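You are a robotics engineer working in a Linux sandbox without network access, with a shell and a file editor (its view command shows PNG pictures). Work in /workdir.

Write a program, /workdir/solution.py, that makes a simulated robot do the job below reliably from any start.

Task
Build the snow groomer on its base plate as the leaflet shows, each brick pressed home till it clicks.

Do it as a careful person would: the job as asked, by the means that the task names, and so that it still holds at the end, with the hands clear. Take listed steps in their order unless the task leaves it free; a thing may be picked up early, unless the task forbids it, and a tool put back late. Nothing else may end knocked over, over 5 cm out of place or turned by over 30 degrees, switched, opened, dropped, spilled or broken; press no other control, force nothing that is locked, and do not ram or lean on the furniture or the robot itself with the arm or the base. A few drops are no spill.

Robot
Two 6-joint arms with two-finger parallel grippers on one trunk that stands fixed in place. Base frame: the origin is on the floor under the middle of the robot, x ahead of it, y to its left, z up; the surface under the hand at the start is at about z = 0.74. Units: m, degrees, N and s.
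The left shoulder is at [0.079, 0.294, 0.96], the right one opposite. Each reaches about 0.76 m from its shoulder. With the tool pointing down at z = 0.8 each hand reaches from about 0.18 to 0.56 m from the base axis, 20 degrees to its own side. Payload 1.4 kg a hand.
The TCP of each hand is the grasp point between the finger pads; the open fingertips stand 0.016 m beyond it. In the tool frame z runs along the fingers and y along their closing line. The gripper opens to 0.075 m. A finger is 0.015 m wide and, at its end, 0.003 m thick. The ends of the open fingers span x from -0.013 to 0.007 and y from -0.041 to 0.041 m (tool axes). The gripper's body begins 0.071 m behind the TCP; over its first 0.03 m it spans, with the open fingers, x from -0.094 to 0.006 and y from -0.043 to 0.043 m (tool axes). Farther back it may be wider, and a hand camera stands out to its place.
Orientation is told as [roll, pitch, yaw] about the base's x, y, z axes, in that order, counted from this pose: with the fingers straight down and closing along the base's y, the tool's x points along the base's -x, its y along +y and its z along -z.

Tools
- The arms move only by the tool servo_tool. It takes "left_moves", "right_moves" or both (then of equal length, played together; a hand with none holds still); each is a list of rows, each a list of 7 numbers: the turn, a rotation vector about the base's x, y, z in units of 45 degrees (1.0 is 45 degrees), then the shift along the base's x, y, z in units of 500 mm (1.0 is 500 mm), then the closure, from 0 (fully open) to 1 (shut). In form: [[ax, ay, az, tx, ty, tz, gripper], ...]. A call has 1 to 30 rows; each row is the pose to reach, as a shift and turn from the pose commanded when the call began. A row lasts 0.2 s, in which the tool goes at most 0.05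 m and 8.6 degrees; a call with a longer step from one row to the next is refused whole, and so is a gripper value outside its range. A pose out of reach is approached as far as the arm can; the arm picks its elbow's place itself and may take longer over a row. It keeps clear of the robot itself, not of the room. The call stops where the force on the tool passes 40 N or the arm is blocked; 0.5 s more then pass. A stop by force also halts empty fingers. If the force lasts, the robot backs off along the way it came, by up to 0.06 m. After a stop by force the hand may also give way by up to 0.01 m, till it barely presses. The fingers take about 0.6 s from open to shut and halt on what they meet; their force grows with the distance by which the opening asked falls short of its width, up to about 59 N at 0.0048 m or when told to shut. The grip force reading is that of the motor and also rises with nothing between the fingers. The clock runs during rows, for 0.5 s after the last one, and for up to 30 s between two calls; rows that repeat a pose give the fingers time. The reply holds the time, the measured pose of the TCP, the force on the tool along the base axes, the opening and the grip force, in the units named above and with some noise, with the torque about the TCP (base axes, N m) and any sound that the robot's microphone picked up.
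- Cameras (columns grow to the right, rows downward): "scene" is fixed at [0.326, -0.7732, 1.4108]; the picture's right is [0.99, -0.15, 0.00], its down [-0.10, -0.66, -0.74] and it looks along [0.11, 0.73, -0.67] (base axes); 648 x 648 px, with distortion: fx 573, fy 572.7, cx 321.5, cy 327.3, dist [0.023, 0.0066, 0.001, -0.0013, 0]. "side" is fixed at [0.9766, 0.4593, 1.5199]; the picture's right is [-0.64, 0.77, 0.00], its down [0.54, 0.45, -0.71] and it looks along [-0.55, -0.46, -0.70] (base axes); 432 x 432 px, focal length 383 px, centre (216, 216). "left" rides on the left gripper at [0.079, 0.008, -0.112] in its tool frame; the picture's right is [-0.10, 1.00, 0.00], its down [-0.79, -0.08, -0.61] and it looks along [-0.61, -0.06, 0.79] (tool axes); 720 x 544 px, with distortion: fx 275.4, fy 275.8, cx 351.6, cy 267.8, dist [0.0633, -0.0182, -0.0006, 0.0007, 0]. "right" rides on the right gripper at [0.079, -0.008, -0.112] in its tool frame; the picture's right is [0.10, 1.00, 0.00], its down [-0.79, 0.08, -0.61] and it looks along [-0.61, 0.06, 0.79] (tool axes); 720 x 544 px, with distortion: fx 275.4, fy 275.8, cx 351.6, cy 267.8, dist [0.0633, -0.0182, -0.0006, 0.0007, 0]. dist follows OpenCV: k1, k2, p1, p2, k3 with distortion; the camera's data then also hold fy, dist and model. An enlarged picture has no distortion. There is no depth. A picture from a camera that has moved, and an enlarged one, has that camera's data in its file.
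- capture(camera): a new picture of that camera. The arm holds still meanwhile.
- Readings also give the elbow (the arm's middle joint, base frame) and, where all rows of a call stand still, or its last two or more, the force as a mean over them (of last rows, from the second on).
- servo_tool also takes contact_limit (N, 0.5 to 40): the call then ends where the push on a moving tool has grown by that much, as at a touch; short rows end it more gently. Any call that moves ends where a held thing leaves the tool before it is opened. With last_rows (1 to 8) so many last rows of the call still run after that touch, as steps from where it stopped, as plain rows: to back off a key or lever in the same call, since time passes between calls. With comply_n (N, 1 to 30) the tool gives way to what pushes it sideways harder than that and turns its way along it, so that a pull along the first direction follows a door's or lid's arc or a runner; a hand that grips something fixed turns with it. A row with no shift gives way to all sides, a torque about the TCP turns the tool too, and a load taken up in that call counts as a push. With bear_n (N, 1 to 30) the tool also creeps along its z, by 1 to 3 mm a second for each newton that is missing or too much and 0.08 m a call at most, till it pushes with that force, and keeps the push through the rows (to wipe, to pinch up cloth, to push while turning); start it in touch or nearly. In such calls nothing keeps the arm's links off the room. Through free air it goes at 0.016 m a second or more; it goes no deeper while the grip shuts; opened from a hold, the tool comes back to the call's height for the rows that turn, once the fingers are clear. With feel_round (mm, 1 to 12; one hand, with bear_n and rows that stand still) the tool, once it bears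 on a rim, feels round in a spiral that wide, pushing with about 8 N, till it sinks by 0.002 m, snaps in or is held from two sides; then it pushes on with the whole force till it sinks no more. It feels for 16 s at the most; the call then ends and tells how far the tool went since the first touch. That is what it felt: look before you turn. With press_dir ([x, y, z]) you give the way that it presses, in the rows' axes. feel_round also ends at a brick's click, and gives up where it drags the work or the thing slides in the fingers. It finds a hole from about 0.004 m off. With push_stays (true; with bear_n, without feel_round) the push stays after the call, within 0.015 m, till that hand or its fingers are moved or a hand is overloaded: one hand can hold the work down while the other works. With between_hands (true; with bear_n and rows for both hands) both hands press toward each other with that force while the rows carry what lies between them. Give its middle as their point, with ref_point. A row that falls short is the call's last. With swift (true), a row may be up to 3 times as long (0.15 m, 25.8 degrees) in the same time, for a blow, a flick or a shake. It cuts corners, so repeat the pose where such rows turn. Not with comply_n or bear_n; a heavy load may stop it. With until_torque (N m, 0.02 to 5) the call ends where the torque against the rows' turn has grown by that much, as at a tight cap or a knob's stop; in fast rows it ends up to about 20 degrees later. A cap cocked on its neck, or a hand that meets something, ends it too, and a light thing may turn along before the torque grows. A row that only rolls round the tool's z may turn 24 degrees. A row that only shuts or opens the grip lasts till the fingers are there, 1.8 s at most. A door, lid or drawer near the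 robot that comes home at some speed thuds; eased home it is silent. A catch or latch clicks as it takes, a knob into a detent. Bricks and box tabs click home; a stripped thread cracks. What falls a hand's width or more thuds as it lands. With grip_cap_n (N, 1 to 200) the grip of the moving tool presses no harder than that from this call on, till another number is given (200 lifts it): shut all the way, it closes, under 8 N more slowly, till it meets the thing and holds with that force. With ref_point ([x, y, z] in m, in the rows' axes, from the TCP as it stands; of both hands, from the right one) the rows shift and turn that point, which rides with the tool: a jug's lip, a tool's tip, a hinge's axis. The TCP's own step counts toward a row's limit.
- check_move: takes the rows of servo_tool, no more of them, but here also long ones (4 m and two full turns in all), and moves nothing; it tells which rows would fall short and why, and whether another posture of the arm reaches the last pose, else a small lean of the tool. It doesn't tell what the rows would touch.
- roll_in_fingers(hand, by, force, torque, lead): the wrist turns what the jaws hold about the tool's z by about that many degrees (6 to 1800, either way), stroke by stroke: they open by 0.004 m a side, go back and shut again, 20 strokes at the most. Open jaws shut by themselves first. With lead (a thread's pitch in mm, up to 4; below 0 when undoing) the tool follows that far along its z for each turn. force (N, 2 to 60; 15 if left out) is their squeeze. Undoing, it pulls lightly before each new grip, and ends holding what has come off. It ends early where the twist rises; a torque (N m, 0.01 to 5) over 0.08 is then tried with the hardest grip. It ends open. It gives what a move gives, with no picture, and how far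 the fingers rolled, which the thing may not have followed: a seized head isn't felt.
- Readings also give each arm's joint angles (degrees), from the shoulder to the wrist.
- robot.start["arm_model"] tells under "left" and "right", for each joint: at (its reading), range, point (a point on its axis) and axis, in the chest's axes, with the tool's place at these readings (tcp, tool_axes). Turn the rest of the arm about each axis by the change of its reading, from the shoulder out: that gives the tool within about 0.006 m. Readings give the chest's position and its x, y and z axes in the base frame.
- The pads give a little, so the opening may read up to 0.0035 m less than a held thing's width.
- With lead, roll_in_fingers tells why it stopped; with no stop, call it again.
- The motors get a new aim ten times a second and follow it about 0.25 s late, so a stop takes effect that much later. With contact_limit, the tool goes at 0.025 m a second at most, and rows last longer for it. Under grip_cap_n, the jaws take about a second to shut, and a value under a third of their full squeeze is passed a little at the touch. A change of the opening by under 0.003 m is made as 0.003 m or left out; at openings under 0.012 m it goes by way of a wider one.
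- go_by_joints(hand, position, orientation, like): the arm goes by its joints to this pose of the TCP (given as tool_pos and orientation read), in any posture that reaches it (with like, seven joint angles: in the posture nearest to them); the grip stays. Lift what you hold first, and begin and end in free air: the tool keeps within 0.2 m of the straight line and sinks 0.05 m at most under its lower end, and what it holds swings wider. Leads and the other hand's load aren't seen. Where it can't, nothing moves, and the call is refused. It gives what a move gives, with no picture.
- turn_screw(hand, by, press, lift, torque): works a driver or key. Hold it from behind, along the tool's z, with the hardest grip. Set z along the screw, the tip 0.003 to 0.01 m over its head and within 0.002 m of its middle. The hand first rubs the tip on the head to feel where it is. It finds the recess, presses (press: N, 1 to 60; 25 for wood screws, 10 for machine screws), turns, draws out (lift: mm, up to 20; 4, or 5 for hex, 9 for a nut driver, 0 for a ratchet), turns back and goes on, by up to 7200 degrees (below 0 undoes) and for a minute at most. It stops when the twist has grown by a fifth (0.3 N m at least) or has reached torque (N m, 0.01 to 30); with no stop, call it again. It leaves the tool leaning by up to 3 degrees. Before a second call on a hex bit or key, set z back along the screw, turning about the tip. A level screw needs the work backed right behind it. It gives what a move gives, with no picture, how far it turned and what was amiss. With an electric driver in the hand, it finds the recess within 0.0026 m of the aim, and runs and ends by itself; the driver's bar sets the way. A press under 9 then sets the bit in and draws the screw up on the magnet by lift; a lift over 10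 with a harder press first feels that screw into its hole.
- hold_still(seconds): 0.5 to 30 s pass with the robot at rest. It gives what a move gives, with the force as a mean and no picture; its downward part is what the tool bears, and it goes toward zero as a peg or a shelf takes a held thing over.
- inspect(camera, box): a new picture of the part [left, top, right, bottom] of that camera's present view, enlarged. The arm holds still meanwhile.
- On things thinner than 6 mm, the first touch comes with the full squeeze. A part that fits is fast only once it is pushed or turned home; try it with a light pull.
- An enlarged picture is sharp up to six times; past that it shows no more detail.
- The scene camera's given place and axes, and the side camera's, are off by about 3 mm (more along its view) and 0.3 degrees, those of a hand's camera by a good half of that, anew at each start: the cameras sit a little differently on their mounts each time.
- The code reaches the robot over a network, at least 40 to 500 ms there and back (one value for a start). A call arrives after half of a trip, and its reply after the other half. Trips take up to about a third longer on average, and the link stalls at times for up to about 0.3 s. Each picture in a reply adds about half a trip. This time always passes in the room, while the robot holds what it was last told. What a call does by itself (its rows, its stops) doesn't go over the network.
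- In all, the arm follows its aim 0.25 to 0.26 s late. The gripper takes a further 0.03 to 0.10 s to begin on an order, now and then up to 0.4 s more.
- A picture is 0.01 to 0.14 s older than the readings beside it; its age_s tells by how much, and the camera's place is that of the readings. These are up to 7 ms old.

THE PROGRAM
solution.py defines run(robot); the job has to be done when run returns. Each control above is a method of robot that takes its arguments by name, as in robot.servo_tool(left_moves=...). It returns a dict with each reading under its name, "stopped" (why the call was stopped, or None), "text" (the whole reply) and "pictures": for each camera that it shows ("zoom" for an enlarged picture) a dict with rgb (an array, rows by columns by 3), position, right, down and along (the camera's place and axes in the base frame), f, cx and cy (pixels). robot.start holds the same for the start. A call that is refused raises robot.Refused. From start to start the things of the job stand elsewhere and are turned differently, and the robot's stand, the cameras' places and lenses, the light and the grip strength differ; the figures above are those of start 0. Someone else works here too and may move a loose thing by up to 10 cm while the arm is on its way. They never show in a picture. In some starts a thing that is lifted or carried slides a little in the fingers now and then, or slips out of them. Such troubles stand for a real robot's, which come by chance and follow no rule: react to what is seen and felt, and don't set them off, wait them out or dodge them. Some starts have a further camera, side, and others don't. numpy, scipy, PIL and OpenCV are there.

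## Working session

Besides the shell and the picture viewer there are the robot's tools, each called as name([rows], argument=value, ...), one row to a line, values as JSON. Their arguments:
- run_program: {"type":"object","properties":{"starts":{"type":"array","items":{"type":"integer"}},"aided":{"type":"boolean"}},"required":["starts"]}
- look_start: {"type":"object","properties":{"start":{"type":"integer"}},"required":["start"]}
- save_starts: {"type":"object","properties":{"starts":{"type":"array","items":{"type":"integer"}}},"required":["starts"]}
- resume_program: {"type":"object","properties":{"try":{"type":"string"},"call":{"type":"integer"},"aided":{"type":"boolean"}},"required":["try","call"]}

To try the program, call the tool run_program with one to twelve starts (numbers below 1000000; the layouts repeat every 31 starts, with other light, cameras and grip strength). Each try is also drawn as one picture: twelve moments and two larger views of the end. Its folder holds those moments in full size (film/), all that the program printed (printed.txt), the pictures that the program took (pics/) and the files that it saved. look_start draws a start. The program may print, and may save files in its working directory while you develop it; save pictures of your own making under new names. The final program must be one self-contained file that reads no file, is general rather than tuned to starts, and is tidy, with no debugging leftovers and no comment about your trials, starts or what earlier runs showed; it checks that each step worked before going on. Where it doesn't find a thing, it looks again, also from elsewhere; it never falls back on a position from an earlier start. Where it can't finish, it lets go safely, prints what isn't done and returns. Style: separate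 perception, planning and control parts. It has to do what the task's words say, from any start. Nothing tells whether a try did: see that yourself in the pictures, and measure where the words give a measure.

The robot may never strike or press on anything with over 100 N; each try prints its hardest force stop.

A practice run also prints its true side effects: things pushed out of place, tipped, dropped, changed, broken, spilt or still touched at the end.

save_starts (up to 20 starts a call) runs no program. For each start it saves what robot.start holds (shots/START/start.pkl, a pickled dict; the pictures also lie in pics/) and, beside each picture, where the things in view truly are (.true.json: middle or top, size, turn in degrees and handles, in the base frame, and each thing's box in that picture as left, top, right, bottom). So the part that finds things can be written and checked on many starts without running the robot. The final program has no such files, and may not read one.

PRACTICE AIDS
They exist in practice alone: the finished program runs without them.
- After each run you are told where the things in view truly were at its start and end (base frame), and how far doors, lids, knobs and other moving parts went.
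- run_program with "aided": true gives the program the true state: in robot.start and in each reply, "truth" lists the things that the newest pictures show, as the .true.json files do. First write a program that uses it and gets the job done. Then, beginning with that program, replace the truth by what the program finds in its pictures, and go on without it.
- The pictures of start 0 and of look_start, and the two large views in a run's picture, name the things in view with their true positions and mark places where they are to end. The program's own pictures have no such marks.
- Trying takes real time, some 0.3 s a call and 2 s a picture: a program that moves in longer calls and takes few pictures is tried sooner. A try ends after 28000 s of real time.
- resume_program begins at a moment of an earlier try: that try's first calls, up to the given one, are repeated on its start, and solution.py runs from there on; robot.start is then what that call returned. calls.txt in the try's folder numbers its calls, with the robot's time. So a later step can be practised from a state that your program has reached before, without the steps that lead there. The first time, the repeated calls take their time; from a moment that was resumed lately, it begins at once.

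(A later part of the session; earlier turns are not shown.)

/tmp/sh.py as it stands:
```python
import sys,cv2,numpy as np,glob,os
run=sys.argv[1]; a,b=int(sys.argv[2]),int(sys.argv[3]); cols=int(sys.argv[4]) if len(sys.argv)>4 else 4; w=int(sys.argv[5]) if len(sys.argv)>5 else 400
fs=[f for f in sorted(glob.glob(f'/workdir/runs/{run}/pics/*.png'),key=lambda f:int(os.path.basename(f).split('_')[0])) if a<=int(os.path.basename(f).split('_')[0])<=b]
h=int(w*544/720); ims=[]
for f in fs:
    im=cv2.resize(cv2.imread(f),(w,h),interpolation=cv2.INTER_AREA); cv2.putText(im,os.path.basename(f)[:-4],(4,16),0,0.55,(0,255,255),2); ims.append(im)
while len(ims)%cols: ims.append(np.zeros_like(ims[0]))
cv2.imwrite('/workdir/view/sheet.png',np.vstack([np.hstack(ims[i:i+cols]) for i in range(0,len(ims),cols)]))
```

View /workdir/view/sheet.png

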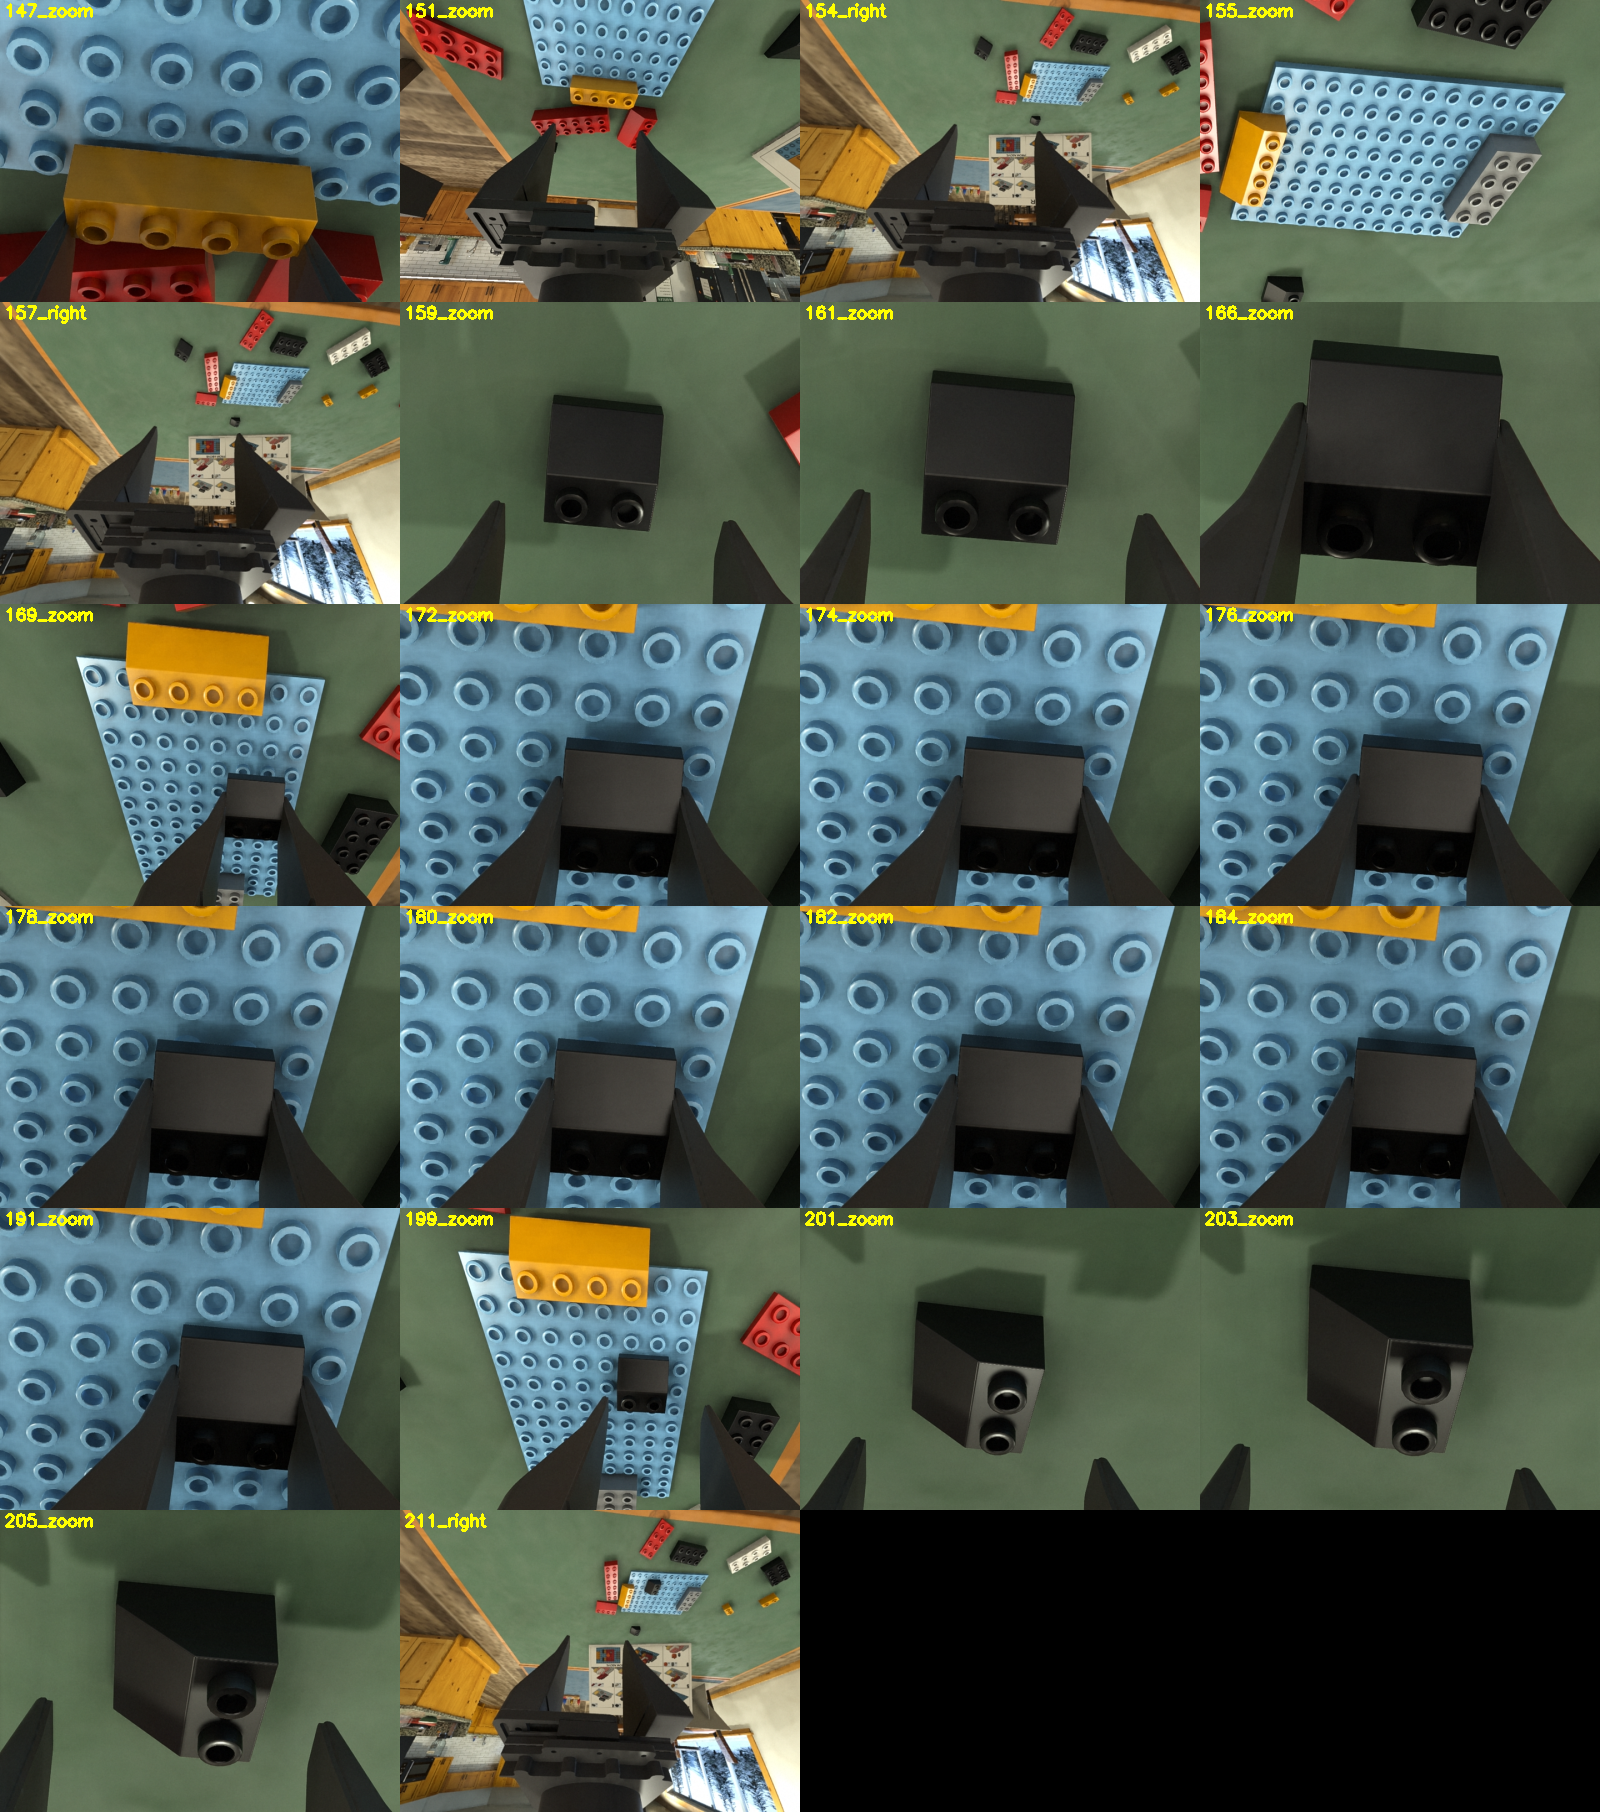

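```bash
cd /workdir; cat src/d_survey.py
```

```text
# ======================================================================================
# Perception: finding things by their colour against the mat
# ======================================================================================

WORK_AREA = np.array([[0.15, -0.85], [0.95, 0.85]])     # least and greatest x and y that are looked at


def in_work_area(points):
    return ((points[..., :2] > WORK_AREA[0]) & (points[..., :2] < WORK_AREA[1])).all(-1)


def silhouette(view, points, grow=0):
    mask = np.zeros(view.valid.shape, np.uint8)
    if (apply(inv(view.pose), points)[:, 2] > 0.02).all():
        hull = cv2.convexHull(np.round(view.project(points)).astype(np.int32))
        cv2.fillConvexPoly(mask, hull, 1)
        if grow:
            cv2.polylines(mask, [hull], True, 1, 2 * int(np.ceil(grow)))
    return mask > 0


def morph(mask, operation, size):
    kernel = cv2.getStructuringElement(cv2.MORPH_ELLIPSE, (int(size) | 1,) * 2)
    return cv2.morphologyEx(mask.astype(np.uint8), operation, kernel) > 0


def regions(mask):
    """The connected parts of a mask, largest first."""
    count, labels, stats, _ = cv2.connectedComponentsWithStats(mask.astype(np.uint8))
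    return [labels == i for i in sorted(range(1, count), key=lambda i: -stats[i, 4])[:60] if stats[i, 4] >= 8]


def pixels_of(mask):
    return np.argwhere(mask)[:, ::-1].astype(float)


class Colours:
    """Sorts the pixels of a view by their tint, measured against the green of the mat."""

    def __init__(self, view, table, like=None):
        red, green, blue = np.moveaxis(view.log, 2, 0)
        tint, self.level = np.dstack([red - green, blue - green]), view.log.mean(2)
        grid = np.stack(np.meshgrid(*map(np.arange, view.size)), -1).astype(float)
        self.ground = view.onto_level(grid, table)
        self.open = (view.valid > 0) & in_work_area(self.ground) & ~view.hand_mask
        green = self.open & (tint[..., 0] < -0.03) & (abs(tint[..., 1] + 0.33) < 0.2) & (self.level > 3.8)
        if green.sum() > 5000:
            self.mat_tint, self.mat_level = np.median(tint[green], axis=0), np.median(self.level[green])
        else:
            self.mat_tint, self.mat_level = (like.mat_tint, like.mat_level) if like else ((-0.14, -0.29), 4.8)
        a, b = np.moveaxis(tint - self.mat_tint, 2, 0)
        self.mat = self.open & (np.hypot(a, 0.8 * b) < 0.1) & (self.level > self.mat_level - 0.9)
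        rest = self.open & ~self.mat
        self.kinds = {"blue": rest & (b - a > 0.27) & (a < 0.04), "red": rest & (a > 0.42) & (b > -0.2 * a),
                      "warm": rest & (a > 0.15) & (b < -0.2 * a - 0.1)}
        self.kinds["plain"] = rest & ~np.any(list(self.kinds.values()), axis=0)

    def within_mat(self):
        """The pixels inside the mat's outline; the table's rim beyond it is as warm as a yellow brick."""
        pieces = regions(morph(self.mat, cv2.MORPH_OPEN, 5))
        mask = np.zeros(self.mat.shape, np.uint8)
        if pieces:
            large = np.any([piece for piece in pieces if piece.sum() > 0.1 * pieces[0].sum()], axis=0)
            cv2.fillConvexPoly(mask, cv2.convexHull(pixels_of(large).astype(np.int32)), 1)
        return mask > 0


def fit_outline(view, shape, pose, mask):
    """Moves the pose till the shape's silhouette has the extent of the mask in all directions."""
    angles = np.arange(32) * np.pi / 16
    ways = np.array([np.cos(angles), np.sin(angles)])
    extent = (pixels_of(mask) @ ways).max(0) - 0.6      # blur spreads a patch
    per_mm = view.scale(pose[:3, 3]) / 1000

    def misfit(x):
        drawn = (view.project(apply(pose @ twist(x), shape.outline)) @ ways).max(0)
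        return np.r_[(drawn - extent) / per_mm, x / view.leeway]

    return pose @ twist(least_squares(misfit, np.zeros(6), x_scale=view.leeway, loss="cauchy", f_scale=2.5).x)


def miscoloured(view, colours, parts, pose):
    """The area, in studs, of blue that shows outside the model with this pose and of mat that shows inside it."""
    mask = covered(view, [(shape, pose @ place) for shape, place in parts], 0)
    wrong = morph(np.where(mask, colours.mat, colours.kinds["blue"]), cv2.MORPH_OPEN, 3)
    return wrong.sum() / (PITCH * view.scale(pose[:3, 3])) ** 2


def fit_model(view, parts, guesses, others=(), span=0.006):
    """The pose and score of the plate with what is built on it; the studs repeat, so their neighbours are tried."""
    colours = Colours(view, guesses[0][2, 3]) if span > 0.004 else None

    def weighed(pose):
        edges = Edges(view, parts, pose, others)
        evidence = ((edges.agreement(pose) - 0.3) * (1 + edges.on_body)).sum() if len(edges) else -np.inf
        return evidence - (60 * miscoloured(view, colours, parts, pose) if colours else 0), pose

    poses = [search(view, parts, pose, [span, span, 0, 0, 0, 4 * span], FREE, others, step=0.002, tries=2)[0] for pose in guesses]
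    fits = [weighed(pose) for pose in poses + [refine([view], parts, pose, FREE, others) for pose in guesses]]
    evidence, best = max(fits, key=lambda fit: fit[0])
    for _ in range(3 if colours else 0):
        fits = [weighed(refine([view], parts, best @ frame((u * PITCH, v * PITCH, 0)), FREE, others))
                for u, v in itertools.product((-1, 0, 1), repeat=2) if u or v]
        more, other = max(fits, key=lambda fit: fit[0])
        if more < evidence + 50:
            break
        evidence, best = more, other
    return best, match(view, parts, best, others)


def plate_guesses(view, colours, table, bridge):
    """Poses of the plate that the blue patches of a view suggest; gaps of `bridge` pixels don't part a patch."""
    blue = morph(colours.kinds["blue"], cv2.MORPH_OPEN, 3)
    for patch in regions(morph(blue, cv2.MORPH_CLOSE, bridge))[:4]:
        ground = view.onto_level(pixels_of(patch), table + THIN)
        centre, sides, angle = cv2.minAreaRect(ground[:, :2].astype(np.float32))
        if 0.13 < max(sides) < 0.29 and 0.08 < min(sides) < 0.2:
            guess = upright(*centre, table, np.radians(angle + 90 * (sides[0] < sides[1])))
            yield fit_outline(view, BASE_PLATE, guess, patch)


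def find_plate(camera, wide, world):
    """The pose of the plate that a wide view shows and the enlarged view that it was fitted in, or None."""
    colours, bridge = Colours(wide, world.table), 25 if world.built else 7
    for guess in plate_guesses(wide, colours, world.table, bridge):
        view = camera.look(apply(guess, BASE_PLATE.corners * 1.25), 160)
        close = plate_guesses(view, Colours(view, world.table, colours), world.table, bridge * view.f[0] / wide.f[0])
        guess = next(close, guess)
        ends = guess @ BASE_PLATE.turns
        if not world.built:
            ends = [min(ends, key=lambda end: 0 if world.plate is None else gap(end, world.plate)[1])]
        pose, score = max((fit_model(view, world.model(), [end]) for end in ends), key=lambda fit: fit[1])
        if score > 0.6:
            return pose, view


KINDS = {"red": "red", "yellow": "warm", "orange": "warm", "black": "plain", "grey": "plain", "white": "plain"}
SHADES = {"black": -1.33, "grey": -0.23, "white": 0.31}       # log brightness against the mat's


@dataclass(eq=False)
class Find:
    """A brick seen in a view; `shade` tells black, grey and white ones of one shape apart."""
    shape: Shape
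    pose: np.ndarray
    score: float
    shade: float = 0.0


def covered(view, things, grow):
    """The pixels on which these things, given as (shape, pose), show."""
    mask = np.zeros(view.valid.shape, bool)
    for shape, pose in things:
        mask |= silhouette(view, apply(pose, shape.outline), grow * view.scale(pose[:3, 3]))
    return mask


def patches(view, colours, known, grow):
    """The patches on the mat that the known things don't account for, as (kind of colour, mask)."""
    taken, found = covered(view, known, grow), []
    calm = colours.mat | taken | view.hand_mask
    for kind in ("red", "warm", "plain"):
        for patch in regions(morph(colours.kinds[kind] & colours.within_mat & ~taken, cv2.MORPH_OPEN, 3)):
            ground = colours.ground[patch]
            per_mm = view.scale(ground.mean(0)) / 1000
            ring = morph(patch, cv2.MORPH_DILATE, 9 + 8 * per_mm) & ~morph(patch, cv2.MORPH_DILATE, 5)
            thick = cv2.distanceTransform(patch.astype(np.uint8), cv2.DIST_L2, 3).max() + 0.5
            if (80 < patch.sum() / per_mm ** 2 < 16000 and thick / per_mm > 3.5 and np.ptp(ground, axis=0).max() < 0.3
                    and colours.mat[ring].mean() > 0.25 and calm[ring].mean() > 0.4):
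                found.append((kind, patch))
    return found


def shade_of(view, colours, shape, pose):
    """How bright the brick is against the mat round it. A face may glare, so the darker parts count more."""
    body = silhouette(view, apply(pose, shape.corners * 0.92))
    ring = silhouette(view, apply(pose, shape.outline), 0.02 * view.scale(pose[:3, 3])) & colours.mat
    ground = np.percentile(colours.level[ring], 70) if ring.any() else colours.mat_level
    return np.percentile(colours.level[body], (10, 75)) @ (0.6, 0.4) - ground if body.any() else 0.0


def shades_in(view, bricks, table):
    """The shades of those bricks that a wide view shows whole, by brick."""
    colours, shades = Colours(view, table), {}
    for brick in bricks:
        pixels = view.project(apply(brick.pose, brick.shape.corners))
        if view.inside(pixels, 8).all() and view.at(colours.open, pixels).all():
            pose, score = search(view, alone(brick.shape), brick.pose, [0.014, 0.014, 0, 0, 0, 0], NEARBY, step=0.002, tries=2)
            if score > 0.35 and not is_gone(view, colours, brick.shape, pose):
                shades[brick] = shade_of(view, colours, brick.shape, pose)
    return shades


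def weigh(view, colours, patch, shape, pose, score):
    """The find that a fitted pose amounts to; it has to cover the patch and no bare mat."""
    mask = silhouette(view, apply(pose, shape.corners)) & colours.open
    score += 0.3 * (mask[patch].mean() - 1) - 0.8 * colours.mat[mask].mean() if mask.any() else -1
    return Find(shape, pose, score, shade_of(view, colours, shape, pose))


def fits_on_table(view, colours, patch, shape, table, others, fallen):
    """Finds for a patch of a brick that stands on the table or, if it may have fallen, lies there on any side."""
    ground = view.onto_level(pixels_of(patch), table + BRICK / 2)
    span = np.clip(np.linalg.norm(ground - ground.mean(0), axis=1).max() - shape.radius, 0.008, 0.03)
    tries = [(np.eye(4), 0, span, 0 if len(shape.studs) == 1 else shape.period / 2, 4)]
    tries += [(rest, yaw, 0.008, np.pi / 6, 1) for rest in shape.falls * fallen for yaw in np.arange(6) * np.pi / 3]
    for rest, yaw, span, whirl, count in tries:
        middle = view.onto_level(pixels_of(patch).mean(0), table + apply(rest, UP * shape.height / 2)[2])
        pose, score = search(view, [(shape, rest)], upright(*middle[:2], table, yaw), [span, span, 0, 0, 0, whirl],
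                             ON_TABLE, others, step=0.002, tries=count)
        yield weigh(view, colours, patch, shape, pose @ rest, score)


def like_silhouette(view, patch, shape, table):
    """Poses, of any attitude and a little over the table, in which the shape has the outline of a patch; best first."""
    ways = outward(np.arange(24) * np.pi / 12)[:, :2]
    extent = (pixels_of(patch) @ ways.T).max(0)
    middle, poses = shape.corners.mean(0), np.tile(np.eye(4), (12000, 1, 1))
    poses[:, :3, :3] = Rotation.random(len(poses), 0).as_matrix()
    hull = shape.outline[ConvexHull(shape.outline).vertices]
    points = carried(poses, hull[::1 + len(hull) // 32] - middle)
    pixel, height = np.tile(pixels_of(patch).mean(0), (len(poses), 1)), np.full((len(poses), 1), table + 0.025)
    for _ in range(3):
        centre = view.onto_level(pixel, height)
        drawn = ((view.project(points + centre[:, None]) - pixel[:, None]) @ ways.T).max(1)
        misfit = extent - pixel @ ways.T - drawn
        pixel = pixel + misfit @ ways / 12
        nearer = misfit.mean(1, keepdims=True) / drawn.mean(1, keepdims=True)
        height = np.clip(height + nearer * (view.eye[2] - height), table - points[..., 2:].min(1), table + 0.08)
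    poses[:, :3, 3] = centre - poses[:, :3, :3] @ middle
    return poses[np.argsort(np.log1p((misfit / (0.002 * view.scale(centre[0]))) ** 2).sum(1))]


def fits_anyhow(view, colours, patch, shape, table, others):
    """Finds for a patch of a brick that may be lying or leaning in any way."""
    poses = like_silhouette(view, patch, shape, table)
    for _ in range(30):
        pose, score = search(view, alone(shape), poses[0], [0.002] * 3 + [0] * 3, ANYHOW, others, step=0.002, tries=1)
        yield weigh(view, colours, patch, shape, pose, score)
        twins = poses[0] @ shape.turns
        poses = poses[np.einsum("nij,mij->nm", poses[:, :3, :3], twins[:, :3, :3]).max(1) < 1 + 2 * np.cos(0.3)]


def build_of(shape):
    return (KINDS[shape.colour], shape.form, shape.height, *shape.half)


def alike(a, b):
    """Whether two shapes differ in nothing but their shade."""
    return build_of(a) == build_of(b)


def is_gone(view, colours, shape, pose):
    """Whether a view shows bare mat where the brick should be."""
    mask = silhouette(view, apply(pose, shape.corners))
    return mask.sum() > 20 and colours.mat[mask].mean() > 0.8


def find_bricks(camera, wide, colours, world, wanted):
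    """The missing bricks that show in a wide view at places that are `wanted`; each is looked at closely."""
    shapes = world.missing()
    spots = [wide.onto_level(pixels_of(patch), world.table + BRICK / 2)
             for kind, patch in patches(wide, colours, world.things(), 0.009)
             if any(KINDS[shape.colour] == kind for shape in shapes) and wide.inside(pixels_of(patch), 2).all()]
    spots = sorted((spot for spot in spots if wanted(spot.mean(0))), key=lambda spot: np.linalg.norm(spot[0] - wide.eye))
    finds = []
    while spots:
        view = camera.look(spots[0], wide.scale(spots[0][0]) * 0.33)
        shown = [spot is spots[0] or view.inside(view.project(spot), 12).all() for spot in spots]
        middles = np.array([spot.mean(0) for spot, seen in zip(spots, shown) if seen])
        spots = [spot for spot, seen in zip(spots, shown) if not seen]
        close, tried = Colours(view, world.table, colours), np.zeros(view.valid.shape, bool)
        for _ in range(3):
            known = world.things() + [(find.shape, find.pose) for find in finds]
            for kind, patch in patches(view, close, known, 0.004):
                middle = view.onto_level(pixels_of(patch).mean(0), world.table + BRICK / 2)
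                if tried[patch].mean() < 0.9 and np.linalg.norm(middles - middle, axis=1).min() < 0.05:
                    fitting = {build_of(shape): shape for shape in shapes if KINDS[shape.colour] == kind}.values()
                    fits = [fits_on_table(view, close, patch, shape, world.table, known, world.disturbed) for shape in fitting]
                    find = max(itertools.chain(*fits), key=lambda find: find.score, default=None)
                    if find and find.score > 0.5:
                        finds.append(find)
                    else:
                        tried |= patch
    return finds


SURE = 0.68     # a brick that is seen from close by scores this much, as a rule
NEARBY = np.array([0.01, 0.01, 0.004, 0.015, 0.015, 0.2])
FALLEN = np.array([0.01, 0.01, 0.002, 0.1, 0.1, 0.2])
ANYHOW = np.array([0.005, 0.005, 0.005, 0.2, 0.2, 0.2])
SEATED = np.array([0.0003, 0.0003, 0.0003, 0.003, 0.003, 0.003])
IN_FINGERS = np.array([0.002, 0.002, 0.002, 0.02, 0.02, 0.02])
BETWEEN_PADS = np.array([0.002, 0.002, 0.002, 0.0005, 0.002, 0.0005])
SLIDING = np.array([0.003, 0.001, 0.003, 0.02, 0.06, 0.02])       # how far a brick may well be off in the fingers


def fit_near(view, shape, pose, span, others):
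    """The pose and score of a brick that is thought to lie within `span` of this pose."""
    rest = shape.settled(pose[:3, :3])
    whirl = 0 if len(shape.studs) == 1 and tilt_of(pose) < 0.3 else min(0.2, 15 * span)
    pose, score = search(view, [(shape, rest)], pose @ inv(rest), [span, span, 0, 0, 0, whirl], NEARBY, others)
    return pose @ rest, score


def better_fit(view, shape, pose, score, shapes, others):
    """A find near this pose, turned any way or of another of the shapes, that fits plainly better; else None."""
    finds = []
    for other in {build_of(s): s for s in [*shapes, shape] if KINDS[s.colour] == KINDS[shape.colour]}.values():
        spans = [0.02, 0.02, 0, 0, 0, other.period / 2 * (len(other.studs) > 1)]
        finds.append(Find(other, *search(view, alone(other), pose, spans, NEARBY, others, step=0.002)))
    best = max(finds, key=lambda find: find.score - 0.05 * (find.shape is not shape))
    return best if best.score > max(score + 0.1, SURE) else None


def shows_through(view, shape, pose, others):
    """How well the edges show that a brick with this pose would hide."""
    edges = Edges(view, others, np.eye(4))
    behind = behind_planes(shape.planes, apply(inv(pose), edges.points), apply(inv(pose), view.eye))
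    return edges.agreement(np.eye(4), 1.5)[behind].sum() / max(behind.sum(), 12)


def elsewhere(view, shape, pose, others):
    """Where a brick is if a view plainly shows that it doesn't have this pose; if it is gone, this pose; else None."""
    there = match(view, alone(shape), refine([view], alone(shape), pose, SEATED, others), others)
    better, score = search(view, alone(shape), pose, [0.006, 0.006, 0.004, 0, 0, 0.1], NEARBY, others, step=0.002)
    if shows_through(view, shape, pose, others) > max(there + 0.2, 0.3) or max(there, score) < 0.15:
        return pose
    plausible = (better - pose)[2, 3] > -0.002 and np.linalg.norm((better - pose)[:2, 3]) > 0.001
    return better if plausible and score > max(there + 0.15, 0.45) else None


def fit_held(view, shape, held, sure):
    """The pose in the tool's frame and the score of a brick in the fingers; `sure` is the score that it last had.

    It is sought close by first. Between the pads it can only slide, and swing about their closing line."""
    middle = view.tool @ frame(apply(held, UP * shape.height / 2))
    parts = [(shape, inv(middle) @ view.tool @ held)]
    edges, fits = Edges(view, parts, middle), [(0, 0, middle)]
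    for spans, step in (([0.003, 0.001, 0.003, 0, 0, 0], 0.0004), ([0.01, 0.001, 0.01, 0, 0.35, 0], 0.001)):
        if len(edges) < 10 or max(fit[1] for fit in fits) > sure - 0.05:
            break
        grid = pose_grid(middle, spans, [step] * 3 + [step / 0.02] * 3)
        for index in np.argsort(-edges.score(grid, 0.5 * step * view.scale(middle[:3, 3]), most=200))[:12:3]:
            pose = refine([view], parts, grid[index], BETWEEN_PADS, reaches=(6, 4, 3, 2))
            for pose in (pose, refine([view], parts, pose, IN_FINGERS, reaches=(3, 2, 1.5, 1.5))):
                score, moved = match(view, parts, pose), untwist(inv(middle) @ pose)
                fits.append((score - 0.03 * np.linalg.norm(moved / SLIDING), score, pose))
    _, score, pose = max(fits, key=lambda fit: fit[0])
    return inv(view.tool) @ pose @ parts[0][1], score


def sits_as_before(view, shape, held):
    """Whether the edges of a brick in the fingers still show where they did."""
    pose = view.tool @ held
    edges = Edges(view, alone(shape), pose)
    fitted = refine([view], alone(shape), pose, IN_FINGERS)
    if len(edges) < 10 or edges.score(fitted) < 0.45:
        return False
    moved = edges.slopes(pose) @ untwist(inv(pose) @ fitted)
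    return np.sqrt(np.mean(moved ** 2)) < max(1.0, 0.0002 * view.scale(pose[:3, 3]))


def share_in_view(view, shape, pose):
    pixels = view.project(apply(pose, shape.points[shape.on_body]))
    return (view.inside(pixels) & ~view.at(view.hand_mask, pixels)).mean()


def find_strays(view, shape, last, world):
    """Where a brick that fell from this pose seems to be, best first: upright right below it, or anyhow farther off."""
    things, colours, kind, finds = world.things(), Colours(view, world.table), KINDS[shape.colour], []
    for drop in np.arange(0, last[2, 3] - world.table + 0.003, 0.005) if tilt_of(last) < 0.3 else ():
        pose, score = search(view, alone(shape), raised(last, -drop), [0.024, 0.024, 0, 0, 0, 0.3], FALLEN, things, step=0.002)
        mask = silhouette(view, apply(pose, shape.corners))
        if score > 0.5 and colours.kinds[kind][mask].mean() > 0.5:
            finds.append(Find(shape, pose, score - 0.8 * colours.mat[mask].mean()))
    taken = covered(view, [thing for thing in things if KINDS.get(thing[0].colour) == kind], 0.003)
    unknown = colours.kinds[kind] & ~taken & (world.mat.depth(colours.ground) > 0)
    for patch in regions(morph(unknown, cv2.MORPH_OPEN, 0.005 * view.scale(last[:3, 3])))[:3]:
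        finds += fits_on_table(view, colours, patch, shape, world.table, things, True)
        finds += [find for find in fits_anyhow(view, colours, patch, shape, world.table, things) if world.touches(shape, find.pose)]
    finds = [find for find in finds if find.score > 0.5 and share_in_view(view, shape, find.pose) > 0.48]
    return sorted((find for find in finds if world.bears(shape, find.pose)), key=lambda find: -find.score)
```

```bash
cd /workdir; python3 /tmp/sh.py 052_start208 123 151 4 480; cat dev/replay.py | head -60
```

```text
import pickle,json
class Replay:
    class Refused(Exception): pass
    def __init__(s,run,start=None):
        s.log=pickle.load(open(run+'/log.pkl','rb'));s.i=0
        if s.log[0][0]=='start': s.start=s.log[0][2];s.log=s.log[1:]
        else:
            s.start=pickle.load(open(f'/workdir/shots/{start}/start.pkl','rb'))
            import sys;sys.path.insert(0,'/workdir/dev');import layouts
            s.start['truth']=json.load(open(f'/workdir/shots/{start}/pics/000_scene.true.json'))['things']
            s.start['truth']=s.log[0][2].get('truth') or s.start['truth']
    def __getattr__(s,name):
        def f(**k):
            n,a,r=s.log[s.i];s.i+=1
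            assert n==name,(s.i,n,name)
            return r
        return f
```

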